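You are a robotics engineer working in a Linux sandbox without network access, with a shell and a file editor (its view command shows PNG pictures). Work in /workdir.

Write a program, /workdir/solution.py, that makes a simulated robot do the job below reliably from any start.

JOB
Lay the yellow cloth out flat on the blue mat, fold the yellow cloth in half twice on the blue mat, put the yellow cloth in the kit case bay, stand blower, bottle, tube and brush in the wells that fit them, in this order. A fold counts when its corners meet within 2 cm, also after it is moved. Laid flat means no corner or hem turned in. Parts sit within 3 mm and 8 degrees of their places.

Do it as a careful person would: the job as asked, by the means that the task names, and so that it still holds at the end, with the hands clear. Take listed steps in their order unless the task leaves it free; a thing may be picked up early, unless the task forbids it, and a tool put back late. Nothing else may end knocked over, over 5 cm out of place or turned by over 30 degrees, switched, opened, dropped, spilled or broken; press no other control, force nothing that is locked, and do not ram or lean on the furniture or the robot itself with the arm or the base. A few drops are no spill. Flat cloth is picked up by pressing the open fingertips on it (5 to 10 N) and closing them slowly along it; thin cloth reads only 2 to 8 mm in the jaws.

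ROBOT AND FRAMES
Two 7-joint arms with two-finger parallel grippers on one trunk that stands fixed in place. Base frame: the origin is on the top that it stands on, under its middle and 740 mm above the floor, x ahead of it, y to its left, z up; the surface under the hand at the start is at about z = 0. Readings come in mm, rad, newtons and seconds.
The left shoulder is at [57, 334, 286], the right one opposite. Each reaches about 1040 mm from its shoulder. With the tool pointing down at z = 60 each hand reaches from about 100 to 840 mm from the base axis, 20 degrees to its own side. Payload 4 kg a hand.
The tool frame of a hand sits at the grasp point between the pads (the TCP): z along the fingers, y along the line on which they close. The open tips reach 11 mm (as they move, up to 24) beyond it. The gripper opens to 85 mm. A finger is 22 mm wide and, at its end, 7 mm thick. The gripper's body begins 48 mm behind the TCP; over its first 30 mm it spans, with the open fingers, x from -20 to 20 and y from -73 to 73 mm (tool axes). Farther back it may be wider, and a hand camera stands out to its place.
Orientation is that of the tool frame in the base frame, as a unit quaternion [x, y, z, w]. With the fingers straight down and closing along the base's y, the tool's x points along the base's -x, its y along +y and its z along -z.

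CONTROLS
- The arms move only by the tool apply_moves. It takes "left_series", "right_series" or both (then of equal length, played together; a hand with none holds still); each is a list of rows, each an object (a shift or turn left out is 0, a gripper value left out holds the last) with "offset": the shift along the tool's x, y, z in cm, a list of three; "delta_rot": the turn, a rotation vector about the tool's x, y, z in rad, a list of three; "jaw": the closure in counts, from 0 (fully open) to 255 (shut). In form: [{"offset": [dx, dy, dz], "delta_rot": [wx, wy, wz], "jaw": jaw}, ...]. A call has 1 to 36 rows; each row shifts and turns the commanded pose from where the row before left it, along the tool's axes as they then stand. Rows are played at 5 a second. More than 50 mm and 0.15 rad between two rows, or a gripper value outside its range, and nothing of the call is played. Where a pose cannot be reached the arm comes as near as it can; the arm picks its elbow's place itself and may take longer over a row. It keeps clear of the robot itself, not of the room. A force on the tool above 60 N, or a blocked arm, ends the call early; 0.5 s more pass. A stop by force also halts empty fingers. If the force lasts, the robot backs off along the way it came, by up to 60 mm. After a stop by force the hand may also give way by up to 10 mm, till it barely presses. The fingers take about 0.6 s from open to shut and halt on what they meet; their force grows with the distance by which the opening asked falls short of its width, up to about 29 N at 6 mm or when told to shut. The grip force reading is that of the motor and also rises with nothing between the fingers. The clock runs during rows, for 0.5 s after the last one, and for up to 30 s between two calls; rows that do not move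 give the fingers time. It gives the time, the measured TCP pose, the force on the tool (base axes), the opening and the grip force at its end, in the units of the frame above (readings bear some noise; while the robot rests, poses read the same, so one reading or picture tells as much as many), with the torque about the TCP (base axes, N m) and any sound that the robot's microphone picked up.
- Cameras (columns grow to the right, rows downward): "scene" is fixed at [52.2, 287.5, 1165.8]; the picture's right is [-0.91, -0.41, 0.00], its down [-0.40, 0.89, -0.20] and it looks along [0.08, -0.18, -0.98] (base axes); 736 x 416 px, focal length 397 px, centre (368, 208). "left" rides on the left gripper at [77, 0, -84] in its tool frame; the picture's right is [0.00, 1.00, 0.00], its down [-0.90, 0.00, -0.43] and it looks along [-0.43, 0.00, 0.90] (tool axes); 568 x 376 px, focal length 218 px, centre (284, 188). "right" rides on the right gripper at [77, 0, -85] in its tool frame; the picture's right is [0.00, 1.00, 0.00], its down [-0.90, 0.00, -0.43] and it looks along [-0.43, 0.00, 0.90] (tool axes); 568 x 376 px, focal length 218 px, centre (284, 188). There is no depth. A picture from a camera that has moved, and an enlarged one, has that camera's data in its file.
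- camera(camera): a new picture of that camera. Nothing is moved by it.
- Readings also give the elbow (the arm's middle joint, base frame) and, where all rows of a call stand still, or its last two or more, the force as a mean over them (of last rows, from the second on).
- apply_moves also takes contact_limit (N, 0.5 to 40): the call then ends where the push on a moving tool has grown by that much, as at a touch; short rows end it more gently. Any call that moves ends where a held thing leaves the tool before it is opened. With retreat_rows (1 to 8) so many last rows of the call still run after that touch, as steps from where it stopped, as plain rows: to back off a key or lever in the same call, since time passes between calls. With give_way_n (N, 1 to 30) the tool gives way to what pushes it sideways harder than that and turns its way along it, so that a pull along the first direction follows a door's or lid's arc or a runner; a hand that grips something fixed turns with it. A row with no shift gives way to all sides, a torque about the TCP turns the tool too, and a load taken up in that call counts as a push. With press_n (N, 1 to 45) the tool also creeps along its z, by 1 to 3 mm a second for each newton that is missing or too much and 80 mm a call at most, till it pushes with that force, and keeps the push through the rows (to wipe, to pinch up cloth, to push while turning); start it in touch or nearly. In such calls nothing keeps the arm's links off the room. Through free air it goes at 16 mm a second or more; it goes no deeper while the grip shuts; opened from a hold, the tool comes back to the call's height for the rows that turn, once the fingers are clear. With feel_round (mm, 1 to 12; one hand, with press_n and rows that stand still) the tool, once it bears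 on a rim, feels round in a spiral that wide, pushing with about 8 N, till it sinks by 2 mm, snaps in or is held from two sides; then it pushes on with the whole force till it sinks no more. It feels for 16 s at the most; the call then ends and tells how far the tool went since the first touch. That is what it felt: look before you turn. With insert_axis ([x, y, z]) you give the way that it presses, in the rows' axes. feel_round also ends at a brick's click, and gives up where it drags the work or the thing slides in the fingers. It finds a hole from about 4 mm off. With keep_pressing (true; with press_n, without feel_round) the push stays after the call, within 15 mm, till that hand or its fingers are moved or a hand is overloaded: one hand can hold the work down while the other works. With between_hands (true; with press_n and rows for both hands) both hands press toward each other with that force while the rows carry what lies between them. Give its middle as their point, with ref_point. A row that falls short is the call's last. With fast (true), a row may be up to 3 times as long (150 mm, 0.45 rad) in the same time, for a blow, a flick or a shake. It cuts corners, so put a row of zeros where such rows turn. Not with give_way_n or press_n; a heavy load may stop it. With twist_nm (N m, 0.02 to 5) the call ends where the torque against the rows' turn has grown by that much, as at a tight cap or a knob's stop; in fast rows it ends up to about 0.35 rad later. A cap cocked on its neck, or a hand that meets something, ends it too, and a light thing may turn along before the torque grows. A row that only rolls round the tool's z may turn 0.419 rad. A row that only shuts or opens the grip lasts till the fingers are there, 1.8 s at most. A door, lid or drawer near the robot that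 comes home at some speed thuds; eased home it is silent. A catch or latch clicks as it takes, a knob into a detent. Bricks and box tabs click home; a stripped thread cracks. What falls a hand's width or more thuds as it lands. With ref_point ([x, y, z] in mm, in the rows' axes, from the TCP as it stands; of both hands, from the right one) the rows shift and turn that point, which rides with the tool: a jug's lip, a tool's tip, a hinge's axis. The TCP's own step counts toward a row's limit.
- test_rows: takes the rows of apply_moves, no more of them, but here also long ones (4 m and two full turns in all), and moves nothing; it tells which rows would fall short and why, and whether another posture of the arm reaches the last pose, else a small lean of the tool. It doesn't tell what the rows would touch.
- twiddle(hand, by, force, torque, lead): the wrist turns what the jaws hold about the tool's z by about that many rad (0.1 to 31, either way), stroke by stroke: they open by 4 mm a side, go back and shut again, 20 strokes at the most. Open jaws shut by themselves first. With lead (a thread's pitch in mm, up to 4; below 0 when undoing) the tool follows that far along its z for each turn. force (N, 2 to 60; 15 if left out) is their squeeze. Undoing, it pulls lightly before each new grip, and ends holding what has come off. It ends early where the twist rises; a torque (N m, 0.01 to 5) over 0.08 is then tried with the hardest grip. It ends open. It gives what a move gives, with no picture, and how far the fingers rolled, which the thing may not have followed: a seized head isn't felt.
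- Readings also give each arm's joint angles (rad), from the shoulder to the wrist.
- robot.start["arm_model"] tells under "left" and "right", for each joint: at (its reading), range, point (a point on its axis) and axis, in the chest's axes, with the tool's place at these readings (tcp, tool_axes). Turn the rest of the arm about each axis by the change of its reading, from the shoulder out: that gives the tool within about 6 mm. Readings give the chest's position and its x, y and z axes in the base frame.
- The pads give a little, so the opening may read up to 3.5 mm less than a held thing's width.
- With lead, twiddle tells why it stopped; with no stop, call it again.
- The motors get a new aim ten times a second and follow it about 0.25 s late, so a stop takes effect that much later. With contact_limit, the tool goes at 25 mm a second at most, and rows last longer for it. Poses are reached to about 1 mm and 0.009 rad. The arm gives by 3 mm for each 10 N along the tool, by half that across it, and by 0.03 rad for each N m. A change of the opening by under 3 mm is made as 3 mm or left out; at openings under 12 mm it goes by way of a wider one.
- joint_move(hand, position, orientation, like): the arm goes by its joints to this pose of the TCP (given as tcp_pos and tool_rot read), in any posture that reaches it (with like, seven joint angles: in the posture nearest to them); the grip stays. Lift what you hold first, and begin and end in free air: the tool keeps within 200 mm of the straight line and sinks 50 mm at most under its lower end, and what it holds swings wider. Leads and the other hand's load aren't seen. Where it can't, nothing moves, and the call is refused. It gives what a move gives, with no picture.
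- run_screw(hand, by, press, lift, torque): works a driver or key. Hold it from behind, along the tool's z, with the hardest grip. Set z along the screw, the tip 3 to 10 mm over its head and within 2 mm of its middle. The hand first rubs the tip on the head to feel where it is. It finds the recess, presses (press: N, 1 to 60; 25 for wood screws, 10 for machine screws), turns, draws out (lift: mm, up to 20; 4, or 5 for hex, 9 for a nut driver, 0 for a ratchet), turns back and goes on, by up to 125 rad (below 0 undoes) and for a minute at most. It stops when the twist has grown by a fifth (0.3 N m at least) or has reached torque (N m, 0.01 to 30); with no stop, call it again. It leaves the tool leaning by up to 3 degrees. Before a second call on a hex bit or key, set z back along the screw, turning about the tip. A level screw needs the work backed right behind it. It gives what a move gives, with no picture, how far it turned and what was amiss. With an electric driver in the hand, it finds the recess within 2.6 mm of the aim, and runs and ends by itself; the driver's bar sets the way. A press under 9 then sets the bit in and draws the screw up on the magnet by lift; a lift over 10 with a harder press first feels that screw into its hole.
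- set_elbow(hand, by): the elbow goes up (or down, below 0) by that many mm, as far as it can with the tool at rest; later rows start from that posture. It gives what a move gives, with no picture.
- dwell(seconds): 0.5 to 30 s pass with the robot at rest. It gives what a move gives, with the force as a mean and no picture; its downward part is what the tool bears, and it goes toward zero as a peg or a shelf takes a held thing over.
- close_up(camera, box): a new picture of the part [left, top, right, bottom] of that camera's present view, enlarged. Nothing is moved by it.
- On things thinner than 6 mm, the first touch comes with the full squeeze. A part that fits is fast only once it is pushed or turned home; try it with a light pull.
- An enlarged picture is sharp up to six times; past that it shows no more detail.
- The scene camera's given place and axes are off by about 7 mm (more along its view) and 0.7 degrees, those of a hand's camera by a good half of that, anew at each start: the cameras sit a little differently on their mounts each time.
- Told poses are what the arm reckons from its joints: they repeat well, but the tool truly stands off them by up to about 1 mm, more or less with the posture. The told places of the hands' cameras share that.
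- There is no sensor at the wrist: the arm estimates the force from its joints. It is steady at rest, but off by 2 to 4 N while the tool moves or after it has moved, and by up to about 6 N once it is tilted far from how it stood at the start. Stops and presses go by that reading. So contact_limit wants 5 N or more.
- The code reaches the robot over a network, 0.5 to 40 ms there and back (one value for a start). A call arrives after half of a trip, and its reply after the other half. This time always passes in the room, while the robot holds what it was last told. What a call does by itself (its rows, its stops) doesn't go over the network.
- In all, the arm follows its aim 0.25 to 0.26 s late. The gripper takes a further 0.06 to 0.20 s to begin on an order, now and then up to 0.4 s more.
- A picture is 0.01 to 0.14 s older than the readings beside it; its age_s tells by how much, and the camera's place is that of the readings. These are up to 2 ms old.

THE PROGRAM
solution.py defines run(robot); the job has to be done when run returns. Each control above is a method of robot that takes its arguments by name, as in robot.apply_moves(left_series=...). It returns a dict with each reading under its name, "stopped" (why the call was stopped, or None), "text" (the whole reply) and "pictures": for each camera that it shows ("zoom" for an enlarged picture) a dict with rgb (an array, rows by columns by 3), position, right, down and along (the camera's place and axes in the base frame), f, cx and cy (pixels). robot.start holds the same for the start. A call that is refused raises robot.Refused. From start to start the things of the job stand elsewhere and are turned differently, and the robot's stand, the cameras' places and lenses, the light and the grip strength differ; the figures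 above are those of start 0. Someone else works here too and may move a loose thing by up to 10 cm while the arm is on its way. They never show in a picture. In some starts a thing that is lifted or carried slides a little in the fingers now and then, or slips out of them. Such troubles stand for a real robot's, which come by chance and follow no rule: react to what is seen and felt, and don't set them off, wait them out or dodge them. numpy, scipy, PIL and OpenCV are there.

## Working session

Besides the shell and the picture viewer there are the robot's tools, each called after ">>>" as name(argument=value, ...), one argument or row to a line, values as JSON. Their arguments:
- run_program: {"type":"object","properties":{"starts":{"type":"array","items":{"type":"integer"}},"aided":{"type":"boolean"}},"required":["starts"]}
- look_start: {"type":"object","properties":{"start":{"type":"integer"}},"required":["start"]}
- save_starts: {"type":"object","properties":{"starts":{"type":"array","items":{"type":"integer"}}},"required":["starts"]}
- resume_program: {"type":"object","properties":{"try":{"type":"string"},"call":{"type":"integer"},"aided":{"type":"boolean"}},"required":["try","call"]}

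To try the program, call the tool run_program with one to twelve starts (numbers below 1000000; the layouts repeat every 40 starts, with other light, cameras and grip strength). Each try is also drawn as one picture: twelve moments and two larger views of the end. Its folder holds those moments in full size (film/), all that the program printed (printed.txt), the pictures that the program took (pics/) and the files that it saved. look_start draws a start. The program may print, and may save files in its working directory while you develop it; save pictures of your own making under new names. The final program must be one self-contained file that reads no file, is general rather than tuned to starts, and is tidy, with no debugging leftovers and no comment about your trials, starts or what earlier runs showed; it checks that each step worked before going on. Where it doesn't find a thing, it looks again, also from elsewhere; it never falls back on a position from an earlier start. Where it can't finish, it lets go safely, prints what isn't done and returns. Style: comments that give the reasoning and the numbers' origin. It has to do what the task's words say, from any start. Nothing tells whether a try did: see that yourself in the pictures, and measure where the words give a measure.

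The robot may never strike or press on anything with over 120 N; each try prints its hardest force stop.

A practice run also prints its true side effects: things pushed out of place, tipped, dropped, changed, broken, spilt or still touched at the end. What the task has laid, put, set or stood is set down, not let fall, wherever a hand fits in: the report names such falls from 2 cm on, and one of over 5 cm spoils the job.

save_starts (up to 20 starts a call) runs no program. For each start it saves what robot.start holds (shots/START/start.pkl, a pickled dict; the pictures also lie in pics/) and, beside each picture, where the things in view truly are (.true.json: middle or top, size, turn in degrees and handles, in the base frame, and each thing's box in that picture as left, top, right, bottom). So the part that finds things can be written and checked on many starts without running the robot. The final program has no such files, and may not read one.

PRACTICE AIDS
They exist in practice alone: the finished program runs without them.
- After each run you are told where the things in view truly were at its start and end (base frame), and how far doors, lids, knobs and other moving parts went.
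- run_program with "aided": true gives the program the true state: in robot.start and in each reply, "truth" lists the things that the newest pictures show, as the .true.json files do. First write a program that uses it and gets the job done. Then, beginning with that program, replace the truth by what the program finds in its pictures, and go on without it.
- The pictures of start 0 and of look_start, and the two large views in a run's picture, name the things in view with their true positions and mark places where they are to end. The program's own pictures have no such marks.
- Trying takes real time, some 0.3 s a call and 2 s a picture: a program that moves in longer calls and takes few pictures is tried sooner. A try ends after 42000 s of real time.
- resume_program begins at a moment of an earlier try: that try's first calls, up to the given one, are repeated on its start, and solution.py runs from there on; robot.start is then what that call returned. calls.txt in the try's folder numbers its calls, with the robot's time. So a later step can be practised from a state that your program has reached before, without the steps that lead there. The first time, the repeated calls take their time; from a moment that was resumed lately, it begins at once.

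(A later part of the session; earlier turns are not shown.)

```bash
cd /workdir; cat dev/survey.py dev/outline.py dev/hang.py
```

```text
# ---------------------------------------------------------------- the survey


CRUISE = 190.0  # TCP height at which fingers and camera pass over the tallest thing, the blower (116)
# The mast's foot and the arms' bases, as stacks of balls.
POSTS = (np.array([(x, y, z) for x, y in ((0, 0), (60, 330), (60, -330)) for z in range(0, 200, 30)], float),
         np.repeat([68.0, 55.0, 55.0], 7))


class Site:
    """The robot with what it has learnt of the table: the case, the mat's edges and the cameras' corrections."""

    def __init__(self, robot):
        self.robot = robot
        self.arms = Arms(robot)
        self.eyes = Eyes(robot, self.arms)
        self.case, self.far, self.right = None, None, None
        self.things, self.stood = {}, []  # by name; the names of those that stand in their wells

    def clearance(self, balls, but=None):
        """The least gap between these balls and the case, the robot's posts and the things."""
        middles, radii = balls
        beyond = np.column_stack([np.abs(self.case.local(middles)) - CASE_HALF, middles[:, 2] - CASE_TOP])
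        gaps = [np.min(np.linalg.norm(np.maximum(beyond, 0), axis=1) - radii), gap_between(balls, POSTS)]
        return min(gaps + [gap_between(balls, thing.balls) for name, thing in self.things.items() if name != but])

    def over_case(self, x):
        """A pose from which the left camera has all wells in sight, ahead of its fingers."""
        return tilted([x, self.case.centre[1] + 125, 390], 90, 25)

    def follow_case(self, view):
        """Checks in a whole view that the case is where it was, and finds it anew if it isn't."""
        empty = [name for name in WELLS if name not in self.stood] or list(WELLS)[-1:]
        wells = measure_wells(view, self.case, empty)
        if len(wells) < min(len(empty), 2):
            case, match = match_case(view, self.case.turn + np.arange(-32, 33, 2))
            log('case anew', R0(case.centre), case.turn, round(match, 2))
            if match > 0.45 and np.abs(case.outline() - self.case.outline()).max() > 6:
                self.move_case(fit_case(case, measure_wells(view, case, empty)))

    def move_case(self, case):
        self.case = case
        self.things.update({name: standing(name, case.well(name), CASE_FLOOR) for name in self.stood})

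    def lookout(self, middle, stagger=0.0):
        """Poses from which the cameras look down on the mat round middle from either side. Each sees
        420 mm toward the other and 60 the other way, where its fingers begin."""
        return {hand: tilted(at_height(middle + SIDE[hand] * np.array([stagger, 205.0]), 380), 90 * SIDE[hand], 25)
                for hand in HANDS}

    def way_to(self, goal, opening=JAW_MAX):
        """A way through the air to these poses on which the empty hands keep apart; None if there is none."""
        now = self.arms.aim
        goal = {**now, **goal}
        high = {hand: now[hand].raised(max(CRUISE - now[hand].pos[2], 0)) for hand in HANDS}
        over = {hand: goal[hand].raised(max(CRUISE - goal[hand].pos[2], 0)) for hand in HANDS}

        def apart(poses):
            between = (poses["left"].pos - poses["right"].pos) * [1, 1, 0]
            shift = unit(between) * max(380 - np.linalg.norm(between), 0) / 2
            return {hand: poses[hand].moved(SIDE[hand] * shift) for hand in HANDS}

        # At the ends of this line, high over the table, each hand can turn any way.
        free = {hand: Pose([420, 230 * SIDE[hand], 330], high[hand].yaw) for hand in HANDS}
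        detours = [[], [apart(over)], [apart(high)], [apart(high), apart(over)]]
        detours += [[apart(high), {**apart(high), hand: apart(over)[hand]}, apart(over)] for hand in HANDS]
        detours += [[free, {hand: replace(free[hand], yaw=over[hand].yaw) for hand in HANDS}]]
        widest = max(opening, *self.arms.jaw.values())
        least = min(4, hands_gap(high, widest) - 2, hands_gap(over, widest) - 2)
        for detour in detours:
            way = [high, *detour, over, goal]
            passed = [poses for first, last in zip(way, way[1:-1]) for poses in along_way(first, last)]
            if all(hands_gap(poses, widest) > least for poses in passed) and self.arms.can_follow(way):
                return way
        return None

    def travel(self, goal, opening=JAW_MAX):
        self.arms.raise_elbows(45)
        way = self.way_to(goal, opening)
        if way is None:
            self.arms.raise_elbows(8)
            way = self.way_to(goal, opening)
        if way is None:
            raise Trouble("no clear way was found for the hands")
        self.arms.settle(Step(way[0]), *(Step(poses, dict.fromkeys(HANDS, opening)) for poses in way[1:]))

    def withdraw(self):
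        """Opens the jaws a little wider than they stand, and lifts the hands straight off the table."""
        self.arms.move(Step(jaws={hand: min(self.arms.width(hand) + 20, JAW_MAX) for hand in HANDS}, rows=4))
        self.arms.move(Step({hand: pose.raised(max(CRUISE - pose.pos[2], 0)) for hand, pose in self.arms.aim.items()}, speed=100))

    def find_case(self):
        for x, y in ((420, 60), (380, 160), (460, -40)):
            self.travel({hand: tilted([x, y + 140 * SIDE[hand], 330], 30 * SIDE[hand], 25) for hand in HANDS})
            views = [self.eyes.look(camera) for camera in self.eyes.mounts]
            case, match = max((match_case(view) for view in views), key=lambda result: result[1])
            if match > 0.6:
                return case, views
        raise Trouble("the kit case wasn't found")

    def survey(self):
        """Sees the wells and the mat's edges with each hand turned several ways, which shows up the
        errors of its camera's mount: they turn with the hand, and the table doesn't."""
        case, views = self.find_case()
        strip = case.place(STRIP_MIDDLE)

        def over(dx, dy, z, yaw, tilt):
            return tilted(at_height(strip + [dx, dy], z), yaw, tilt)

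        views += [self.eyes.look(camera, case.strip_box()) for camera in self.eyes.mounts]
        aside = tilted([430, strip[1] + 200, 400], 90, 25)
        for left, right, near in ((over(60, 60, 230, 75, 25), over(100, -520, 300, -100, 25), "left"),
                                  (over(50, 40, 300, 170, 12), over(100, -480, 300, -175, 15), "left"),
                                  (aside, over(20, -100, 190, -85, 30), "right"),
                                  (aside, over(70, -100, 190, -25, 10), "right")):
            self.arms.settle(Step({"left": left, "right": right}))
            views += [self.eyes.look(near, case.strip_box()), self.eyes.look(near)]
            if near == "left":
                views.append(self.eyes.look("right"))
        self.case, self.far, self.right = calibrate(self.eyes, views, case)
# ---------------------------------------------------------------- the cloth's outline

CLOTH = 300.0  # its side, measured when it lies flat


@dataclass(frozen=True, eq=False)
class Edge:
    """A straight stretch of the outline, with the cloth on its left."""
    start: np.ndarray
    end: np.ndarray

    @property
    def length(self):
        return float(np.linalg.norm(self.end - self.start))

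    @property
    def along(self):
        return unit(self.end - self.start)

    @property
    def inward(self):
        return left_of(self.along)

    @property
    def middle(self):
        return (self.start + self.end) / 2


@dataclass(frozen=True, eq=False)
class Corner:
    """Where two straight stretches meet; gap is how far the outline stays short of that point."""
    tip: np.ndarray
    before: Edge
    after: Edge
    gap: float

    @property
    def angle(self):
        return 180.0 - wrap(bearing(self.after.along) - bearing(self.before.along))

    @property
    def inward(self):
        return unit(self.after.along - self.before.along)


def fit_line(points):
    middle = points.mean(axis=0)
    along = np.linalg.svd(points - middle, full_matrices=False)[2][0]
    return middle, along * np.sign(along @ (points[-1] - points[0]))


def meeting(first, second):
    """Where two lines, each a point and a direction, cross."""
    (p, u), (q, v) = first, second
    return p + u * ((q - p) @ left_of(v)) / (u @ left_of(v) or 1e-9)


def largest_patch(cover):
    """The largest patch of a plan with 1 mm cells, and its border: anticlockwise, a point each mm."""
    labels, count = ndimage.label(ndimage.binary_opening(cover > 0.5))
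    areas = np.bincount(labels.ravel())[1:]
    if count == 0 or areas.max() < 1500:
        raise Trouble("the yellow cloth wasn't found")
    mask = ndimage.binary_fill_holes(labels == 1 + np.argmax(areas))
    contours, _ = cv2.findContours(mask.astype(np.uint8), cv2.RETR_EXTERNAL, cv2.CHAIN_APPROX_NONE)
    line = ndimage.gaussian_filter1d(max(contours, key=len)[:, 0, ::-1].astype(float), 1.5, axis=0, mode="wrap")
    if cv2.contourArea(line.astype(np.float32), oriented=True) < 0:
        line = line[::-1]
    line = np.vstack([line, line[:1]])
    way = np.concatenate([[0], np.cumsum(np.linalg.norm(np.diff(line, axis=0), axis=1))])
    return mask, np.column_stack([np.interp(np.arange(0, way[-1], 1.0), way, line[:, axis]) for axis in (0, 1)])


def sharp_bends(line):
    """Where a border turns outward by over 35 degrees between the 12 mm before and the 12 mm after."""
    back, ahead = line - np.roll(line, 12, axis=0), np.roll(line, -12, axis=0) - line
    bend = wrap(np.degrees(np.arctan2(ahead[:, 1], ahead[:, 0]) - np.arctan2(back[:, 1], back[:, 0])))
    return np.flatnonzero((bend > 35) & (bend == ndimage.maximum_filter1d(bend, 21, mode="wrap")))


class Outline:
    """The cloth's footprint. Raised folds seem to cover more than they do, each view in another
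    direction, so a spot counts only if all views that show it are yellow there."""

    def __init__(self, views, low, high, z=1.0):
        points = at_height(grid(low, high, 1.0), z)
        seen = np.array([view.shows(points) & view.clear_of_hand(points) for view in views])
        yellow = np.array([view.sample(view.colours["yellow"], points) for view in views])
        self.mask, line = largest_patch(np.where(seen, yellow, 1.0).min(axis=0) * seen.any(axis=0))
        self.views, self.low, self.z, self.area = views, np.array(low, float), z, float(self.mask.sum())
        self.line, self.middle = self.low + line, self.low + np.argwhere(self.mask).mean(axis=0)

    def covers(self, xy):
        cells = np.round(np.asarray(xy) - self.low).astype(int)
        inside = np.all((cells >= 0) & (cells < self.mask.shape), axis=-1)
        cells = np.clip(cells, 0, np.array(self.mask.shape) - 1)
        return inside & self.mask[cells[..., 0], cells[..., 1]]

    def run_from(self, index, way):
        """The outline from a tip on, forward (way 1) or back (-1), for as long as it is straight."""
        points = self.line[(index + way * np.arange(5, 330)) % len(self.line)]
        for count in range(16, len(points), 4):
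            middle, along = fit_line(points[:count])
            if np.abs((points[:count] - middle) @ left_of(along)).max() > 1.5 + 0.015 * count:
                return points[:max(count - 8, 12)]
        return points

    @cached_property
    def corners(self):
        """The outline's sharp outward bends."""
        corners = []
        for index in sharp_bends(self.line):
            runs = [self.run_from(index, way) for way in (-1, 1)]
            # Near the tip an edge is followed more closely than by the line through all of it.
            before, after = (fit_line(run[:40]) for run in runs)
            if abs(before[1] @ left_of(after[1])) > 0.3:
                tip = meeting(before, after)
                corners.append(Corner(tip, Edge(runs[0][-1], tip), Edge(tip, runs[1][-1]),
                                      float(np.linalg.norm(self.line - tip, axis=1).min())))
        return corners

    def stray(self, edge):
        """How far the outline strays from a straight edge."""
        return cdist(np.linspace(edge.start, edge.end, 40), self.line).min(axis=1).max()

    @cached_property
    def hems(self):
        """Whole sides of the cloth that lie free between two square corners, each with its flaws in mm."""
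        square = [corner for corner in self.corners if abs(corner.angle - 90) < 20 and corner.gap < 7
                  and min(corner.before.length, corner.after.length) > 25]
        hems = []
        for first, second in itertools.permutations(square, 2):
            edge = Edge(first.tip, second.tip)
            if (abs(edge.length - CLOTH) < 25 and self.stray(edge) < 25
                    and min(first.after.along @ edge.along, second.before.along @ edge.along) > 0.93):
                hems.append((edge, abs(edge.length - CLOTH) + first.gap + second.gap
                             + (abs(first.angle - 90) + abs(second.angle - 90)) / 2))
        return hems

    @cached_property
    def sides(self):
        """The four straight lines that fit the outline best, as edges in anticlockwise order."""
        box = cv2.boxPoints(cv2.minAreaRect(self.line.astype(np.float32))).astype(float)
        box = box[np.argsort([bearing(point - self.middle) for point in box])]
        ends = [int(np.argmin(np.linalg.norm(self.line - point, axis=1))) for point in box]
        lines = []
        for first, last in zip(ends, np.roll(ends, -1)):
            count = (last - first) % len(self.line)
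            lines.append(fit_line(np.roll(self.line, -first, axis=0)[count // 12:max(count - count // 12, 2)]))
        tips = [meeting(lines[i - 1], lines[i]) for i in range(4)]
        return [Edge(tips[i - 1], tips[i]) for i in range(4)]

    def side(self, outward):
        """The side that faces this way."""
        return min(self.sides, key=lambda edge: edge.inward @ heading(outward))

    def shift_in(self, view, point):
        """How far the cloth round this point has shifted in a new, closer view; None if it isn't there."""
        half, play = 30, 14
        near = grid(point - half, point + half + 0.5, 1.0)
        wide = at_height(grid(point - half - play, point + half + play + 0.5, 1.0), self.z)
        seen = (view.shows(wide) & view.clear_of_hand(wide, 0.08)).astype(np.float32)
        signs = seen * (2 * view.sample(view.colours["yellow"], wide) - 1)
        known = (2.0 * self.covers(near) - 1).astype(np.float32)
        agree = (cv2.matchTemplate(signs, known, cv2.TM_CCORR)
                 / np.maximum(cv2.matchTemplate(seen, np.ones_like(known), cv2.TM_CCORR), 0.4 * known.size))
        shifts = grid((-play, -play), (play + 1, play + 1), 1.0)
        best = np.unravel_index(np.argmax(agree - 0.002 * np.linalg.norm(shifts, axis=-1)), agree.shape)
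        log('shift', R0(shifts[best]), round(float(agree[best]), 2))
        return shifts[best] if agree[best] > 0.7 and np.abs(shifts[best]).max() < play else None
# ---------------------------------------------------------------- the hanging cloth


def turned(points, angle):
    """Points turned about the upright through the origin."""
    return np.asarray(points) @ Rotation.from_euler("z", angle, degrees=True).as_matrix().T


@dataclass(frozen=True, eq=False)
class Tip:
    """A corner or a fold's end that juts out of the hanging cloth. seen is about the number of views
    whose outlines bend there; facing is the bearing in which it juts."""
    point: np.ndarray
    seen: float
    facing: float

    @property
    def distance(self):
        return float(np.linalg.norm(self.point))

    @property
    def promise(self):
        """A tip about one side's length from the grip lies on a hem near the next corner. One that
        juts out far hangs alone; near the axis two corners often hang together like a shut book."""
        return min(self.seen, 5) + np.linalg.norm(self.point[:2]) / 25 - abs(self.distance - 290) / 22


class Drape:
    """The hanging cloth, from side views at several turns of the holding hand. Its points count
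    from the grip, and stand as they do at yaw 0."""
    LOW, HIGH = np.array([-150.0, -450.0]), np.array([150.0, -110.0])  # of the upright plane that a view is drawn on

    def __init__(self, grip, views):
        self.eye, self.across, self.outside, self.bends = {}, {}, {}, {}
        for yaw, view in views.items():
            self.eye[yaw] = turned(view.position - grip, -yaw)
            self.across[yaw] = unit(np.cross(UP, self.eye[yaw]))
            plane = grip + turned(self.from_plane(yaw, grid(self.LOW, self.HIGH, 1.0)), yaw)
            mask, line = largest_patch(view.sample(view.colours["deep yellow"], plane))
            self.outside[yaw] = ndimage.distance_transform_edt(view.shows(plane) & ~mask)
            # The outline also bends where the picture's border cuts it.
            bends, inside = line[sharp_bends(line)], ndimage.binary_erosion(view.shows(plane), iterations=12)
            self.bends[yaw] = self.LOW + bends[inside[tuple(bends.astype(int).T)]]

    def from_plane(self, yaw, spots):
        return spots[..., :1] * self.across[yaw] + spots[..., 1:] * UP

    def on_plane(self, yaw, points):
        eye = self.eye[yaw]
        rays, normal = points - eye, unit(eye * [1, 1, 0])
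        return (eye - rays * (eye @ normal) / (rays @ normal)[..., None]) @ np.array([self.across[yaw], UP]).T

    def misses(self, points):
        """In how many views these points lie off the cloth; 4 mm are allowed for its swaying."""
        gaps = [ndimage.map_coordinates(outside, (self.on_plane(yaw, points) - self.LOW).T, order=1, mode="nearest")
                for yaw, outside in self.outside.items()]
        return np.clip((np.array(gaps) - 4) / 8, 0, 1).sum(axis=0)

    def facing(self, point):
        """Away from the cloth that hangs just above this point."""
        near = grid((-36, -36), (37, 37), 3.0).reshape(-1, 2)
        near = near[np.linalg.norm(near, axis=1) < 36]
        weights = np.exp(-2 * self.misses(point + at_height(near, 20)))
        return bearing(-weights @ near)

    @cached_property
    def tips(self):
        """Each bend of an outline is followed along its line of sight to where most other views bend too."""
        found = []
        for yaw, bends in self.bends.items():
            for spot in self.from_plane(yaw, bends):
                points = spot + np.arange(-90, 91, 2)[:, None] * unit(spot - self.eye[yaw])
                seen = sum(np.exp(-(cdist(self.on_plane(other, points), self.bends[other]).min(axis=1) / 9) ** 2)
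                           for other in self.bends if len(self.bends[other])) - self.misses(points)
                found.append((seen.max(), points[np.argmax(seen)]))
        tips = []
        for seen, point in sorted(found, key=lambda pair: -pair[0]):
            if seen > 1.5 and all(np.linalg.norm(point - tip.point) > 25 for tip in tips):
                tips.append(Tip(point, float(seen), self.facing(point)))
        return tips
```

```bash
cd /workdir; cat dev/parts.py
```

```text
# ---------------------------------------------------------------- handling the four things

# The TCP's height on a thing. The pads lie on its widest part, and at 30 degrees of tilt
# the fingertips end just above the case when it stands in its well.
GRIP_HEIGHT = {"blower": 54.0, "bottle": 52.0, "tube": 52.0, "brush": 55.0}
GRIP_WIDTH = {"blower": 49.0, "bottle": 30.0, "tube": 22.0, "brush": 16.0}
PLAY = 20.0       # by which the jaws open wider than a thing
SQUEEZE = 7.0     # by which they are told to shut narrower: this gives their full force
HOVER = 75.0      # above a grip, for a last look
PARKED = 140.0    # the band along the mat's right edge that the cloth never sweeps
WELL_YAW = -50.0  # the right hand then reaches the wells past the row and past the left arm's base


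@dataclass(frozen=True)
class Hold:
    """How a thing sits between the pads. They centre it and leave it three freedoms: the hand's
    tilt at which it is upright, the TCP's height on it, and how far its axis misses the TCP."""
    hand: str
    name: str
    tilt: float
    height: float
    miss: float

    def thing(self, pose):
        across, axis = (pose.axes @ np.insert(heading(angle), 1, 0) for angle in (self.tilt, self.tilt - 90))
        return Thing(self.name, pose.pos - self.height * axis + self.miss * across, axis)

    def standing_at(self, foot, yaw):
        pose = tilted(np.zeros(3), yaw, self.tilt)
        return pose.moved(foot - self.thing(pose).foot)


def grip_on(thing, hand, yaw, tilt):
    """The pose that takes a thing, standing or lying, with this yaw and tilt, and the hold that it gives."""
    pose = unwound(hand, tilted(thing.point(GRIP_HEIGHT[thing.name] if thing.upright else 42), yaw, tilt))
    tips = (pose.pos[2] - tip_reach(GRIP_WIDTH[thing.name]) * np.cos(np.radians(tilt))
            - HALF_FINGER * abs(np.sin(np.radians(tilt))))
    pose = pose.raised(max(1.5 - tips, 0))
    axis, foot = thing.axis @ pose.axes, (thing.foot - pose.pos) @ pose.axes
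    upright = bearing(axis[[0, 2]]) + 90
    return pose, Hold(hand, thing.name, upright, -foot @ axis, foot[[0, 2]] @ heading(upright))


class Parts:
    """Moves the blower, the bottle, the tube and the brush."""

    def __init__(self, site):
        self.site, self.arms = site, site.arms
        self.cloth = None  # balls over the cloth while it lies on the mat
        self.hold = None

    def locate(self):
        """Finds the things that aren't in their wells, from further places if need be."""
        site, views = self.site, []
        low, high = np.array([10.0, site.right]), np.array([site.far, site.case.centre[1] + 150])
        for middle, stagger in (((-160, 230), 60), ((-160, 260), -70), ((-200, 450), 60), ((-120, 650), -40)):
            site.travel(site.lookout(np.add([site.far, site.right], middle), stagger))
            views += [site.eyes.look(hand) for hand in HANDS]
            found = {}
            for name in (name for name in WELLS if name not in site.stood):
                thing, score = find_thing(views, name, low, high)
                if thing is not None:
                    spot = thing.point(40)[:2]
                    close = [site.eyes.look(view.camera, thing.box(35)) for view in views[-2:] if view.shows(thing.point(40))]
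                    thing, score = find_thing(close, name, spot - 60, spot + 60)
                found[name] = (thing, score)
            log('locate', {n: (t and R0(t.foot), t and bool(t.upright), round(s, 2), t and miss(t)) for n, (t, s) in found.items()})
            site.things.update({name: thing for name, (thing, score) in found.items() if score > 0.45})
            missing = [name for name, (_, score) in found.items() if score <= 0.45]
            if not missing:
                return
        raise Trouble(f"the {missing[0]} wasn't found")

    def gap(self, hand, pose, opening, name):
        """The room round the hand; its fingertips may come close to the mat."""
        middles, radii = hand_balls(pose, opening)
        return min(self.site.clearance((middles, radii), but=name), np.min((middles[:, 2] - radii)[radii > 6]) + 5)

    def grips(self, name, hands, toward):
        """The grips that keep clear of everything else, those first that have most room and turn least."""
        thing, grips = self.site.things[name], []
        if thing.upright:  # under 30 degrees the blower's nozzle would meet the gripper's body
            angles = itertools.product(range(0, 360, 15), (30, 40))
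        else:  # a quarter turn about the closing line is to stand it up
            angles = [(bearing(thing.axis), 45), (bearing(thing.axis), 52), (bearing(thing.axis) + 180, -32)]
        for (yaw, tilt), hand in itertools.product(angles, hands):
            pose, hold = grip_on(thing, hand, yaw, tilt)
            way = [pose.raised(z) for z in (0, 25, 50, HOVER)]
            if in_reach(hand, way[0]) and in_reach(hand, way[-1]):
                room = min(self.gap(hand, step, GRIP_WIDTH[name] + PLAY, name) for step in way)
                if room > 3:
                    cost = abs(pose.yaw - toward) / 25 + abs(tilt) / 5 + 8 * (hand == "left") - min(room, 22)
                    grips.append((cost, pose, hold))
        return [grip[1:] for grip in sorted(grips, key=lambda grip: grip[0])]

    def carrying_way(self, hold, start, foot, yaw):
        """Poses that take the held thing from the pose start to stand with its foot above this point.
        It is carried as low as it can be, by a detour if need be, so that a slip does least harm."""
        def free(pose):
            balls = hold.thing(pose).balls
            return (self.site.clearance(balls, but=hold.name) > 9 and in_reach(hold.hand, pose)
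                    and (self.cloth is None or gap_between(balls, self.cloth) > 0)
                    and self.gap(hold.hand, pose, GRIP_WIDTH[hold.name], hold.name) > 6)

        thing = hold.thing(start)
        first, last = thing.point(GRIP_HEIGHT[hold.name])[:2], foot[:2]
        across = left_of(unit(last - first))
        vias = [first + share * (last - first) + aside * across
                for aside in (0, 50, -50, 100, -100, 160, -160) for share in (0.5, 0.2, 0.8)]
        vias = [via for via in vias if 40 < via[0] < self.site.far - 30 and via[1] > self.site.right + 30]
        for z in (15, 45, 95, 135)[0 if thing.upright else 2:]:
            for via in vias if z > foot[2] - 1 else ():
                legs = np.linalg.norm([via - first, last - via], axis=1)
                count = int(max(legs.sum() / 25, abs(yaw - start.yaw) / 8)) + 2
                spots = np.column_stack([np.interp(np.linspace(0, legs.sum(), count), [0, legs[0], legs.sum()], line)
                                         for line in np.transpose([first, via, last])])
                way = []
                for spot, turn in zip(spots, np.linspace(start.yaw, yaw, count)):
                    way.append(hold.standing_at(at_height(spot, z), turn))
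                    if len(way) > 1 and not free(way[-1]):
                        break
                else:
                    return [start.raised(max(z - thing.foot[2], 0))] + way
        return None

    def stand_by(self, hand, point):
        """A pose in which the idle hand is out of the way and has this point in sight."""
        spot = np.array([430.0, np.clip(point[1] + 330 * SIDE[hand], -520, 500), 390.0])
        return tilted(spot, 90 * SIDE[hand], 25)

    def pick(self, name, pose, hold):
        """Takes a last look from above the grip, since the thing may have been moved, and grips it."""
        site, hand, thing = self.site, hold.hand, self.site.things[name]
        site.travel({hand: pose.raised(HOVER), OTHER[hand]: self.stand_by(OTHER[hand], thing.foot)}, GRIP_WIDTH[name] + PLAY)
        views = [site.eyes.look(hand, thing.box(20))]
        if thing.upright:
            seen, score = refine(views, lambda x: standing(name, x), thing.foot[:2], [3.0, 3.0])
        else:
            seen, score = refine(views, lambda x: lying(name, x[:2], x[2]),
                                 [*thing.point(40)[:2], bearing(thing.axis)], [3.0, 3.0, 6.0])
        shift = seen.point(hold.height) - thing.point(hold.height)
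        log('pick', name, hand, round(pose.yaw), round(hold.tilt), R0(shift, 1), round(score, 2), miss(seen))
        if score < 0.45 or np.linalg.norm(shift) > 10:
            raise Trouble(f"the {name} is no longer where it was")
        pose = pose.moved(shift)
        self.arms.go(Step({hand: pose.raised(15)}, speed=90), Step({hand: pose}, speed=45), Step(rows=1))
        self.arms.go(Step(jaws={hand: GRIP_WIDTH[name] - SQUEEZE}, rows=4), Step(rows=2))
        log('grip', self.arms.width(hand), self.arms.readings[hand + '_finger_force'])
        self.hold = hold
        self.check_grip()

    def check_grip(self):
        """Empty jaws reach the opening asked; on a thing they stop at most 3.5 short of its width."""
        hold = self.hold
        if not -SQUEEZE + 1 < self.arms.width(hold.hand) - GRIP_WIDTH[hold.name] < 6:
            self.hold = None
            raise Trouble(f"the {hold.name} isn't in the hand")

    def carry(self, foot, yaw):
        hand = self.hold.hand
        way = self.carrying_way(self.hold, self.arms.aim[hand], foot, yaw)
        if way is None:
            raise Trouble(f"no clear way was found for the {self.hold.name}")
        helper = {OTHER[hand]: self.stand_by(OTHER[hand], foot)}
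        if SIDE[hand] * (foot[1] - way[0].pos[1]) < 0:  # the idle hand makes room first
            self.arms.go(Step(helper))
        self.arms.go(Step({hand: way[0]}, speed=80), *(Step({hand: pose}, speed=150) for pose in way[1:]))
        self.arms.settle(Step({hand: way[-1], **helper}))
        self.check_grip()

    def look_at_hold(self):
        """Measures with both cameras whether the thing has slid or turned between the pads."""
        hold, pose = self.hold, self.arms.pose(self.hold.hand)
        views = [self.site.eyes.look(hand, hold.thing(pose).box(15)) for hand in HANDS]

        def fitted(start):
            def thing(x):
                return Hold(hold.hand, hold.name, *x).thing(pose)
            return refine(views, thing, start, [4.0, 4.0, 2.0], result=lambda x: Hold(hold.hand, hold.name, *x))

        as_taken = np.mean([agreement(view, hold.thing(pose)) for view in views])
        new, score = max((fitted([hold.tilt + turn, hold.height, hold.miss]) for turn in (0, 14, -14)), key=lambda r: r[1])
        log('hold', R0([hold.tilt, hold.height, hold.miss], 1), round(as_taken, 2), '->', R0([new.tilt, new.height, new.miss], 1), round(score, 2), 'true', true_hold(hold, pose))
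        if DEBUG: dump_hold(views, hold, pose)
        if score > as_taken + 0.06:
            self.hold = new
        return self.hold is new

    def release(self):
        hold, pose = self.hold, self.arms.aim[self.hold.hand]
        self.hold = None
        self.arms.go(Step(jaws={hold.hand: GRIP_WIDTH[hold.name] + 14}, rows=4), Step(rows=1),
                     Step({hold.hand: pose.raised(25)}, speed=60))
        self.arms.settle(Step({hold.hand: pose.raised(HOVER)}, speed=120))

    def lower(self, foot, speed):
        """Lowers the held thing's foot to this point. Returns whether it met something on the way."""
        hand = self.hold.hand
        goal = self.hold.standing_at(foot, self.arms.aim[hand].yaw)
        cause = self.arms.move(Step({hand: goal}, speed=speed), contact_limit=6)
        self.check_grip()
        return cause is not None

    def seen_standing(self, hand, name, foot):
        """Looks down on the thing that was just let go. Returns whether it stands there."""
        view = self.site.eyes.look(hand, standing(name, foot, foot[2]).box(20))
        thing, score = refine([view], lambda x: standing(name, x, foot[2]), foot[:2], [3.0, 3.0])
        self.site.things[name] = thing
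        log('stands', name, R0(thing.foot - foot, 1), round(score, 2), miss(thing))
        return score > 0.45 and np.linalg.norm(thing.foot - foot) < 5

    def set_down(self, spot, yaw):
        """Stands the held thing on the mat."""
        hand, name = self.hold.hand, self.hold.name
        self.carry(at_height(spot, 15), yaw)
        self.look_at_hold()
        self.arms.go(Step({hand: self.hold.standing_at(at_height(spot, 7), yaw)}, speed=80))
        self.lower(at_height(spot, -1.5), 15)
        self.release()
        if not self.seen_standing(hand, name, at_height(spot, 0)):
            raise Trouble(f"the {name} doesn't stand where it was set down")

    def parking(self, hold, start):
        """A free spot in the band along the mat's right edge that this hold reaches, and the yaw there."""
        site, options = self.site, []
        for spot in grid((180, site.right + 50), (site.far - 44, site.right + 111), 20.0).reshape(-1, 2):
            room = site.clearance(standing(hold.name, spot).balls, but=hold.name)
            if room > 25:
                cost = np.linalg.norm(spot - start.pos[:2]) / 10 + abs(spot[1] - site.right - 80) / 3 - min(room, 45)
                options += [(cost + abs(turn) / 8, spot, start.yaw + turn) for turn in range(-90, 91, 30)]
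        for _, spot, yaw in sorted(options, key=lambda option: option[0]):
            pose = hold.standing_at(at_height(spot, 0), yaw)
            if (in_reach(hold.hand, pose) and in_reach(hold.hand, pose.raised(HOVER))
                    and min(self.gap(hold.hand, pose.raised(z), GRIP_WIDTH[hold.name] + PLAY, hold.name) for z in (0, 40)) > 10):
                return (spot, yaw) if self.carrying_way(hold, start, at_height(spot, 15), yaw) else None
        return None

    def park(self, name):
        for pose, hold in self.grips(name, HANDS, -90)[:12]:
            place = self.parking(hold, pose)
            if place and self.site.way_to({hold.hand: pose, OTHER[hold.hand]: self.stand_by(OTHER[hold.hand], pose.pos)}):
                self.pick(name, pose, hold)
                self.set_down(*place)
                return
        raise Trouble(f"no way was found to move the {name}")

    def recover(self):
        """After a step that failed: sets down what is still held, and frees the hands."""
        if self.hold is not None:
            try:
                self.check_grip()
                place = self.parking(self.hold, self.arms.aim[self.hold.hand])
                if place:
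                    self.set_down(*place)
            except Trouble as trouble:
                print("While setting a thing aside:", trouble)
        if self.hold is not None:
            self.lower(at_height(self.hold.thing(self.arms.aim[self.hold.hand]).foot, -2), 25)
            self.release()
        self.site.withdraw()

    def clear_mat(self, outline):
        """Stands the things that the cloth would sweep over aside, the outermost first."""
        spots = grid(outline.line.min(axis=0), outline.line.max(axis=0) + 20, 20.0).reshape(-1, 2)
        middles = at_height(spots[outline.covers(spots)], 25)
        self.cloth = (middles, np.full(len(middles), 30.0))  # a heap is up to 55 high
        self.locate()
        troubles = 0
        while troubles < 6:
            in_the_way = [thing for thing in self.site.things.values() if not thing.upright
                          or thing.foot[1] + thing.radius > self.site.right + PARKED]
            if not in_the_way:
                self.cloth = None
                return
            in_the_way.sort(key=lambda thing: thing.foot[1])
            try:
                self.park(in_the_way[troubles % len(in_the_way)].name)
            except Trouble as trouble:
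                print("Trying again:", trouble)
                troubles += 1
                self.recover()
                self.locate()
        raise Trouble("the mat couldn't be cleared for the cloth")

    def before_well(self, hold, start):
        """A point over the bay from which the hand's camera sees the well beside the held thing, and a yaw for it."""
        case = self.site.case
        for turn, off in itertools.product((0, 15, -15, 30, -30, -45), (60, 80, 105)):
            yaw = WELL_YAW + turn
            point = at_height(case.well(hold.name) + off * heading(case.turn), 45)
            way = [hold.standing_at(at_height(case.well(hold.name) + share * off * heading(case.turn), z), yaw)
                   for share, z in ((0, CASE_FLOOR), (0, 45), (0.33, 45), (0.67, 45), (1, 45))]
            others = [thing.balls for name, thing in self.site.things.items() if name != hold.name]
            if (all(in_reach(hold.hand, pose) for pose in way)
                    and all(gap_between(hand_balls(pose, GRIP_WIDTH[hold.name] + 14), balls) > 4 for pose in way for balls in others)
                    and self.carrying_way(hold, start, point, yaw)):
                return point, yaw
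        return None

    def insert(self):
        """Carries the held thing to its well, measures both, and lowers it to the well's floor."""
        site, hand, name = self.site, self.hold.hand, self.hold.name
        for _ in range(3):
            place = self.before_well(self.hold, self.arms.aim[hand])
            if place is None:
                raise Trouble(f"the {name}'s well is out of reach")
            self.carry(*place)
            guess = site.case.well(name)
            well = measure_well(site.eyes.look(hand, box_round(guess, WELLS[name][1] + 14, CASE_TOP, CASE_TOP)), guess, WELLS[name][1])
            if well is not None:
                break
            site.follow_case(site.eyes.look("left"))
        else:
            raise Trouble(f"the {name}'s well wasn't found")
        site.move_case(fit_case(site.case, {name: well}))
        log('well', name, R0(well - guess, 1), 'true', true_well(name, well))
        self.look_at_hold()
        self.arms.go(*(Step({hand: self.hold.standing_at(at_height(well, z), place[1])}, speed=70) for z in (45, CASE_TOP + 5)))
        if DEBUG: SPY.peek(); log('above', miss(standing(name, well, CASE_TOP + 5)))
        if self.lower(at_height(well, CASE_TOP - 8), 12):
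            down = -UP @ self.arms.aim[hand].axes
            self.arms.move(Step({hand: self.arms.aim[hand]}, rows=5), press_n=8, feel_round=5, insert_axis=down.tolist())
            self.check_grip()
        foot = self.hold.thing(self.arms.pose(hand)).foot
        log('entered', R0(foot - at_height(well, 0), 1), R0(self.arms.force(hand)))
        if foot[2] > CASE_TOP - 4:
            self.arms.go(Step({hand: self.arms.aim[hand].raised(20)}, speed=60))
            raise Trouble(f"the {name} didn't go into its well")
        self.lower(at_height(foot, CASE_FLOOR - 1.5), 20)
        log('seated', R0(self.hold.thing(self.arms.pose(hand)).foot - at_height(well, 0), 1), R0(self.arms.force(hand)))
        self.release()
        if not self.seen_standing(hand, name, at_height(well, CASE_FLOOR)):
            raise Trouble(f"the {name} doesn't stand in its well")
        site.stood.append(name)

    def stand(self, name):
        """Stands a thing in its well. One that has fallen, or that the right hand can't take, is first parked."""
        site = self.site
        for _ in range(6):
            try:
                grips = self.grips(name, ["right"], WELL_YAW)[:8] if site.things[name].upright else []
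                grip = next(((pose, hold) for pose, hold in grips if self.before_well(hold, pose)
                             and site.way_to({"right": pose, "left": self.stand_by("left", pose.pos)})), None)
                if grip is None:
                    self.park(name)
                    continue
                self.pick(name, *grip)
                self.insert()
                return
            except Trouble as trouble:
                print("Trying again:", trouble)
                self.recover()
                self.locate()
        raise Trouble(f"the {name} couldn't be stood in its well")
```

```bash
cd /workdir; cat dev/cloth.py dev/spy.py dev/e10.py dev/off.py
```

```text
# ---------------------------------------------------------------- handling the cloth

HALF_FINGER = 11.0
PRESS = 0.8       # the arm gives 3 mm for 10 N: this and the cloth's 1.7 mm press with about 8 N
PINCH = 26.0      # opening before a pinch: the ridge that it pushes up is half as high
BITE = 3.0        # how far the outer fingertip stands on the cloth
NEAR = 125.0      # the least x for hanging cloth, which then clears the mast's foot
HANG = np.array([350.0, 40.0, 470.0])
HANG_YAWS = 135.0 + np.arange(-150, 151, 30)
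WATCH = tilted([350, -220, 215], -90, 75)
ASIDE = tilted([380, -330, 330], -90, 30)


def tips_at(point, yaw, tilt):
    """The pose whose shut fingertips have their lowest edge at this point."""
    pose = tilted(np.zeros(3), yaw, tilt)
    low = pose.axes @ [-HALF_FINGER * np.clip(tilt / 10, -1, 1), 0, tip_reach(0)]
    low[2] = -tip_reach(0) * np.cos(np.radians(tilt)) - HALF_FINGER * abs(np.sin(np.radians(tilt)))
    return pose.moved(point - low)


def holding(point, yaw, lean):
    """The pose that has the shut fingertips' middle at this point."""
    pose = Pose(point, yaw, lean)
    return pose.moved(-tip_reach(0) * pose.axes[:, 2])


def eased(hand, pose):
    """The pose, leant about its fingertips as little as it takes to be in reach; None if no lean does."""
    tips = pose.pos + tip_reach(0) * pose.axes[:, 2]
    away = unit((pose.wrist - SHOULDER[hand])[:2])
    options = (holding(tips, pose.yaw, pose.lean + way * more * away) for more in range(0, 41, 4) for way in (1, -1))
    return next((option for option in options if in_reach(hand, option)), None)


@dataclass(frozen=True)
class Pair:
    """Both hands on one edge, span apart and closing across it. For each hand, facing is 1 if its
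    camera is on the side of the other hand, else -1, and leans tells how far it leans away from it."""
    span: float
    facing: tuple
    leans: tuple

    def poses(self, middle, turn):
        """turn is the bearing from the right hand to the left one."""
        return {hand: tips_at(middle + at_height(SIDE[hand] * self.span / 2 * heading(turn), 0),
                              turn - 90 + SIDE[hand] * (180 - 90 * facing), facing * lean)
                for hand, facing, lean in zip(HANDS, self.facing, self.leans)}

    def leaning_for(self, places):
        """This pair with the least leans that let it stand at all these (middle, turn); or None."""
        options = sorted(itertools.product((0, 10, -10, 20, -20, 28, 35, 42), repeat=2), key=np.linalg.norm)
        for leans in options:
            pair = replace(self, leans=leans)
            if (all(facing * lean > -21 for facing, lean in zip(self.facing, leans))
                    and all(in_reach(hand, pose) for place in places for hand, pose in pair.poses(*place).items())
                    and hands_clear(pair.poses(*places[0]), PINCH + 12)):
                return pair
        return None


class Cloth:
    """Lays the cloth out, folds it and puts it into the bay."""

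    def __init__(self, site):
        self.site, self.arms = site, site.arms
        # The free part of the mat: from the mast's foot to the far edge, from the parked things to the case.
        left = site.case.outline()[:, 1].min() - 20
        self.low, self.high = np.array([NEAR, left - 400]), np.array([site.far - 35, left])
        self.middle = np.array([self.high[0] - CLOTH / 2, left - 190])

    def look(self):
        views = []
        box = None
        for stagger in (90, -90):
            self.site.travel(self.site.lookout(self.middle - [20, 0], stagger))
            if box is None:
                line = Outline([self.site.eyes.look(hand) for hand in HANDS], self.low - 150, self.high + 110).line
                low, high = line.min(axis=0) - 30, line.max(axis=0) + 30
                box = box_round((low + high) / 2, (high - low) / 2, 0, 20)
            views += [self.site.eyes.look(hand, box) for hand in HANDS]
        return Outline(views, low, high)

    def pinch(self, poses, opening=None):
        """Presses the fingertips on the cloth and closes them along it. poses are those of the touch."""
        self.site.travel({hand: pose.raised(70) for hand, pose in poses.items()}, opening or PINCH)
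        self.arms.go(Step({hand: pose.raised(12) for hand, pose in poses.items()}, speed=120),
                     Step({hand: pose.raised(-PRESS - 0.6) for hand, pose in poses.items()}, speed=30),
                     Step({hand: pose.raised(-PRESS) for hand, pose in poses.items()}, dict.fromkeys(poses, 0), rows=5))
        log('pinch', {h: (self.arms.width(h), self.arms.force(h)[2].item()) for h in poses})
        return all(self.arms.width(hand) > 0.25 for hand in poses)

    def release(self, poses, opening=None):
        """Undoes the pinch: the fingertips press on the cloth and draw its ridge flat as they open."""
        opening = opening or PINCH
        self.arms.go(Step({hand: pose.raised(-PRESS) for hand, pose in poses.items()}, speed=30),
                     Step({hand: pose.raised(-PRESS - 0.6) for hand, pose in poses.items()},
                          dict.fromkeys(poses, opening + 4), rows=6), Step(rows=1),
                     Step({hand: pose.raised(8) for hand, pose in poses.items()}, speed=30),
                     Step({hand: pose.raised(70) for hand, pose in poses.items()}))

    def take_corner(self, corner):
        """Pinches up a corner of the outline with the left hand. Returns whether it holds."""
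        edge = max(corner.before, corner.after, key=lambda edge: edge.length)
        if edge.length > 35 and corner.angle > 60:
            closing, opening = edge.inward, 30.0
            point = corner.tip + 14 * (edge.along if edge is corner.after else -edge.along) + (BITE + opening / 2) * closing
        else:
            closing, opening = left_of(corner.inward), 40.0
            point = corner.tip + (corner.gap + 16) * corner.inward
        options = [unwound("left", tips_at(at_height(point, 0), bearing(closing) + side, tilt))
                   for tilt in (0, 12, -12, 24, 36) for side in (90, -90)]
        options = [pose for pose in options if in_reach("left", pose) and in_reach("left", pose.raised(150))]
        if not options:
            return False
        pose = min(options, key=lambda pose: np.linalg.norm(pose.lean) + 0.05 * abs(pose.yaw - 100))
        self.site.travel({"right": ASIDE})
        if not self.pinch({"left": pose}, opening):
            self.release({"left": pose}, opening)
            return False
        self.arms.go(Step({"left": pose.raised(150)}, speed=150))
        return True

    def scan(self):
        """Hangs the cloth from the left hand and turns it before the right one's camera."""
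        yaws = HANG_YAWS if self.arms.aim["left"].yaw < HANG_YAWS.mean() else HANG_YAWS[::-1]
        self.arms.go(Step({"left": tips_at(HANG, yaws[0], 0), "right": WATCH}, {"right": JAW_MAX}, speed=150), Step(rows=8))
        views = {}
        for yaw in yaws:
            self.arms.go(Step({"left": tips_at(HANG, yaw, 0)}, rows=5), Step(rows=3))
            views[yaw] = self.site.eyes.look("right", box_round(HANG, 100, HANG[2] - 430, HANG[2] - 130))
            if DEBUG and 'yellow cloth' in SPY.truth: print(round(yaw), R0(turned(SPY.corners() - HANG, -yaw)))
        if DEBUG: dump_scan(HANG, views)
        return Drape(HANG, views)

    def snatch(self, tip):
        """Turns this tip of the hanging cloth toward the right hand, which takes it. Returns the spot."""
        yaw = HANG_YAWS.mean() + np.clip(wrap(-90 - tip.facing - HANG_YAWS.mean()), -150, 150)
        facing = np.clip(wrap(tip.facing + yaw), -105, -65)
        spot = HANG + turned(tip.point - 16 * unit(tip.point), yaw) - at_height(18 * heading(facing), 0)
        pose = tilted(spot, facing, 70)
        ready, there = (pose.moved(-back * pose.axes[:, 2]) for back in (110, tip_reach(0)))
        turn_rows = int(abs(yaw - self.arms.aim["left"].yaw) / 6) + 1
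        self.arms.go(Step({"left": tips_at(HANG, yaw, 0), "right": ready}, {"right": 56}, rows=turn_rows), Step(rows=10))
        if DEBUG: self.site.robot.camera(camera="right")
        self.arms.go(Step({"right": there}, speed=80), Step(jaws={"right": 0}, rows=4), Step(rows=1))
        if DEBUG: self.site.robot.camera(camera="right")
        log('snatch', round(tip.distance), round(tip.seen, 1), R0(spot), round(facing), self.arms.width("right"), R0(self.arms.readings['right_elbow']))
        if self.arms.width("right") > 0.25:
            return spot
        self.arms.go(Step(jaws={"right": 56}, rows=2), Step({"right": ready}))
        return None

    def lay_from_air(self, spot):
        """Swings the line between the two grips level, and trails the cloth onto the mat."""
        span = np.linalg.norm(spot - HANG) - 4
        y = self.high[1] - 15 - max(span / 2, 170)
        yaws = {"left": 90 if self.arms.aim["left"].yaw < 180 else 255, "right": -90}
        way = [{hand: eased(hand, holding([self.site.far + dx, y + SIDE[hand] * span / 2, z], yaws[hand], (0, 0)))
                for hand in HANDS} for dx, z in ((30, 335), (-35, 270), (-165, 140), (-285, 25), (-310, 8))]
        now, first, swing = dict(self.arms.aim), unit(HANG - spot), []
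        for share in np.linspace(0, 1, 7)[1:]:
            line = span * unit((1 - share) * first + share * np.array([0, 1, 0]))
            upper = HANG + [share, share, share ** 2] * ([self.site.far + 30, y + span / 2, 335] - HANG)
            poses = {hand: now[hand].toward(way[0][hand], share) for hand in HANDS}
            swing.append({hand: holding(point, pose.yaw, pose.lean)
                          for (hand, pose), point in zip(poses.items(), (upper, upper - line))})
        self.arms.go(*(Step(poses, speed=150) for poses in swing), Step(rows=5))
        log('level', round(span), [self.arms.width(h) for h in HANDS], [R0(self.arms.force(h)) for h in HANDS])
        if DEBUG: self.site.robot.camera(camera="scene")
        self.arms.go(*(Step(poses, speed=140) for poses in way[1:]),
                     Step({hand: pose.raised(6) for hand, pose in way[-1].items()}, dict.fromkeys(HANDS, 36), rows=3), Step(rows=2),
                     Step({hand: pose.raised(90) for hand, pose in way[-1].items()}, speed=150))

    def trail(self, down):
        self.arms.go(*(Step(poses, speed=speed) for poses, speed in zip(down, (120, 160, 80))))
        self.release({hand: pose.raised(-8) for hand, pose in down[-1].items()})

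    def laying_way(self, direction, hang):
        """The held edge's middle as the cloth is trailed onto the mat in this direction, down to 8 mm."""
        u = heading(direction)
        end = self.middle + u * CLOTH / 2 + [-30 * abs(u[1]), 10 * u[1]]
        if direction == 180:
            end = np.array([self.site.far - CLOTH - 10, min(self.middle[1], 10)])
        run = min(end[0] - NEAR, 380) if direction == 0 else 345
        return [at_height(end - back * u, z) for back, z in ((run, hang), (run - 70, hang - 65), (30, 25), (0, 8))]

    def plan_spread(self, edge):
        """The best way to take this stretch of an edge and trail the cloth out by it: cost, poses of
        the touch, the way through the air, the way down."""
        middle = at_height((edge.start + edge.end) / 2 + (BITE + PINCH / 2) * edge.inward, 0)
        hang = np.hypot(CLOTH, CLOTH - edge.length) + 20
        plans = []
        for direction, flip, facing in itertools.product((0, 90, -90, 180), (0, 180), itertools.product((1, -1), repeat=2)):
            turn = 90 + wrap(bearing(edge.along) + flip - 90)
            swing = wrap(direction - bearing(-edge.inward))
            if abs(turn - 90) > 105 or abs(turn + swing - 90) > 95:
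                continue
            way = self.laying_way(direction, hang)
            top = at_height((middle + way[0]) / 2, hang)
            take = Pair(edge.length, facing, ()).leaning_for([(middle, turn), (at_height(middle, 100), turn), (top, turn)])
            lay = Pair(edge.length, facing, ()).leaning_for([(point, turn + swing) for point in way])
            if take and lay:
                shares = np.linspace(0, 1, int(abs(swing) / 20) + 2)
                air = [take.poses(at_height(middle, 100), turn)]
                air += [replace(take, leans=np.add(take.leans, share * np.subtract(lay.leans, take.leans)))
                        .poses(top + share * (way[0] - top), turn + share * swing) for share in shares]
                cost = np.abs(take.leans).sum() + np.abs(lay.leans).sum() + abs(swing) / 6 + 10 * (direction != 0) - 4 * sum(facing)
                plans.append((cost, take.poses(middle, turn), air, [lay.poses(point, turn + swing) for point in way[1:]],
                              f'dir {direction} turn {turn:.0f} swing {swing:.0f} facing {facing} leans {take.leans} {lay.leans}'))
        return min(plans, key=lambda plan: plan[0], default=None)

    def spread(self, edge):
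        plan = self.plan_spread(edge)
        if plan is None:
            return False
        _, touch, air, down, text = plan
        log('spread', round(edge.length), text)
        if not self.pinch(touch):
            self.release(touch)
            return False
        self.arms.go(*(Step(poses, speed=200) for poses in air), Step(rows=3))
        self.trail(down)
        return True


import time,pickle,os
class Spy:
    """dev wrapper: logs notable replies and keeps the truth"""
    def __init__(s,robot):
        s._r=robot;s.Refused=robot.Refused;s.start=dict(robot.start);s.truth={};s.clock=0;s.n=0;s.last=''
        s.resumed=s.start.get('clock',1)>0
        if s.resumed:
            s.start.update(s.dwell(seconds=.5))
            s.start['pictures']={c:s.camera(camera=c)['pictures'][c] for c in('scene','left','right')}
        s.note(s.start)
        global SPY;SPY=s
    def note(s,r):
        for t in r.get('truth') or []: s.truth[t['name']]=t
        s.clock=r.get('clock',s.clock)
    def __getattr__(s,k):
        f=getattr(s._r,k)
        def g(**kw):
            s.n+=1
            r=f(**kw);s.note(r)
            if k in('apply_moves','dwell','joint_move','set_elbow'):
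                extra=[l[:150] for l in r['text'].split('\n') if not l.startswith(('left_','right_','chest','clock','left joints','right joints')) and 'changed by as much' not in l and 'so far' not in l]
                if extra: print(f"[#{s.n} {s.clock:.0f}s]",extra)
            return r
        return g
    def cloth(s):
        t=s.truth.get('yellow cloth')
        return '' if t is None else f"{np.array(t['own_corners']).astype(int).tolist()} top {t['top_z']:.0f} open {t['lies_open']}".replace(', ',',')
    def corners(s): return np.array(s.truth['yellow cloth']['own_corners'])
def log(*a): print(f'#{SPY.n} {SPY.clock:.0f}s',*a)
def R0(x,d=0): return str(np.round(np.array(x,float),d).tolist() if d else np.round(np.array(x,float)).astype(int).tolist()).replace(' ','')
DEBUG=True
def dump(o,name,marks=(),half=230,scale=1.3):
    pts=grid(o.middle-half,o.middle+half,1/scale)[::-1,::-1];v=o.views[0]
    im=np.ascontiguousarray(np.dstack([v.sample(v.picture['rgb'][...,k],at_height(pts,1)) for k in range(3)]).astype(np.uint8))
    px=lambda p:tuple(int(round(v)) for v in((pts[0,0]-p[:2])*scale)[::-1])
    for p in o.line[::3]: cv2.circle(im,px(p),0,(255,255,255),1)
    for q in o.corners:
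        if min(q.before.length,q.after.length)>20 and q.angle<115: cv2.putText(im,f'{q.angle:.0f} {q.before.length:.0f}/{q.after.length:.0f}',px(q.tip),0,.4,(255,255,255),1)
    if 'yellow cloth' in SPY.truth:
        for c in SPY.corners(): cv2.circle(im,px(c),3,(255,0,255),1)
    for m in marks: cv2.circle(im,px(m),5,(255,0,0),2)
    cv2.putText(im,f'{o.area/9e4:.2f}',(3,34),0,.5,(255,255,255),1)
    cv2.imwrite(name+'.png',im[...,::-1])
    pickle.dump([(v.camera,dict(v.picture),SITE.eyes.mounts[v.camera]) for v in o.views]+[SPY.truth.get('yellow cloth')],open(name+'.pkl','wb'))
def site_for(r):
    global SITE
    SITE=s=Site(r);key='/workdir/dev/state/%.3f.pkl'%r.start['pictures']['scene']['position'].sum()
    if r.resumed: s.eyes.mounts,c,s.far,s.right=pickle.load(open(key,'rb'));s.case=Case(*c)
    else:
        s.survey()
        try: pickle.dump((s.eyes.mounts,(s.case.centre,s.case.turn),s.far,s.right),open(key,'wb'))
        except OSError as e: print(e)
    return s

NS=[0]
def dump_scan(grip,views):
    pickle.dump((grip,[(y,v.camera,dict(v.picture),SITE.eyes.mounts[v.camera]) for y,v in views.items()],SPY.truth.get('yellow cloth')),open(f'scan{NS[0]}.pkl','wb'));NS[0]+=1
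def run(robot):
    r=Spy(robot);s=site_for(r);c=Cloth(s)
    for k in range(2):
        o=c.look()
        qs=sorted(o.corners,key=lambda q:-(min(q.before.length,q.after.length,50)-abs(q.angle-78)-3*q.gap));dump(o,f'o{k}',[qs[0].tip])
        if not any(c.take_corner(q) for q in qs[:3]): continue
        d=c.scan();log([(round(t.distance),round(t.seen,1)) for t in d.tips])
        for t in sorted(d.tips,key=lambda t:abs(t.distance-275)/15-min(t.seen,5))[:3]:
            spot=c.snatch(t)
            if spot is not None: break
        c.lay_from_air(spot)
    dump(c.look(),'o2')
import json,cv2,numpy as np,glob
def load(f):
    f=f[:-4] if f.endswith('.png') else f
    p={k:(np.array(v,float) if isinstance(v,list) else v) for k,v in json.load(open(f+'.json')).items()}
    p['rgb']=cv2.imread(f+'.png')[...,::-1].copy();return p
def truth(s): return {t['name']:t for t in json.load(open(f'/workdir/shots/{s}/pics/000_scene.true.json'))['things']}
def proj(p,P):
    d=np.asarray(P,float)-p['position'];z=d@p['along']
    return np.stack([p['cx']+p['f']*(d@p['right'])/z,p['cy']+p['f']*(d@p['down'])/z],-1)
def samp(p,P):
    m=proj(p,P).astype(np.float32)-.5
    return cv2.remap(p['rgb'],m[...,0],m[...,1],cv2.INTER_CUBIC)
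def save(name,im): cv2.imwrite('/workdir/pics/'+name+'.png',np.ascontiguousarray(im[...,::-1]))
def tile(ims,cols):
    h=max(i.shape[0] for i in ims);w=max(i.shape[1] for i in ims)
    ims=[np.pad(i,((0,h-i.shape[0]),(0,w-i.shape[1]),(0,0))) for i in ims]
    while len(ims)%cols: ims.append(np.zeros_like(ims[0]))
    return np.vstack([np.hstack(ims[i:i+cols]) for i in range(0,len(ims),cols)])
def code(*names):
    g={'__name__':'__main__'}
    exec('\n'.join(open(f'/workdir/dev/{n}.py').read() for n in names),g);return g
def draw_outline(G,o,half=190,scale=1.5,k=0,centre=None):
    c=o.middle if centre is None else centre
    pts=G['grid'](c-half,c+half,1/scale)[::-1,::-1]
    im=np.ascontiguousarray(samp(dict(position=o.views[k].position,right=o.views[k].axes[:,0],down=o.views[k].axes[:,1],along=o.views[k].axes[:,2],f=o.views[k].f,cx=o.views[k].centre[0],cy=o.views[k].centre[1],rgb=o.views[k].picture['rgb']),G['at_height'](pts,1)))
    px=lambda p:tuple(int(round(v)) for v in((pts[0,0]-p)*scale)[::-1])
    for p in o.line[::2]: cv2.circle(im,px(p),0,(255,255,255),1)
    for q in o.corners:
        good=abs(q.angle-90)<15
        for e in(q.before,q.after): cv2.line(im,px(e.start),px(e.end),(255,0,0) if good else (0,255,0),1)
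        cv2.putText(im,f'{q.angle:.0f} {q.before.length:.0f}/{q.after.length:.0f}',px(q.tip),0,.4,(255,255,255),1)
    return im,px
```

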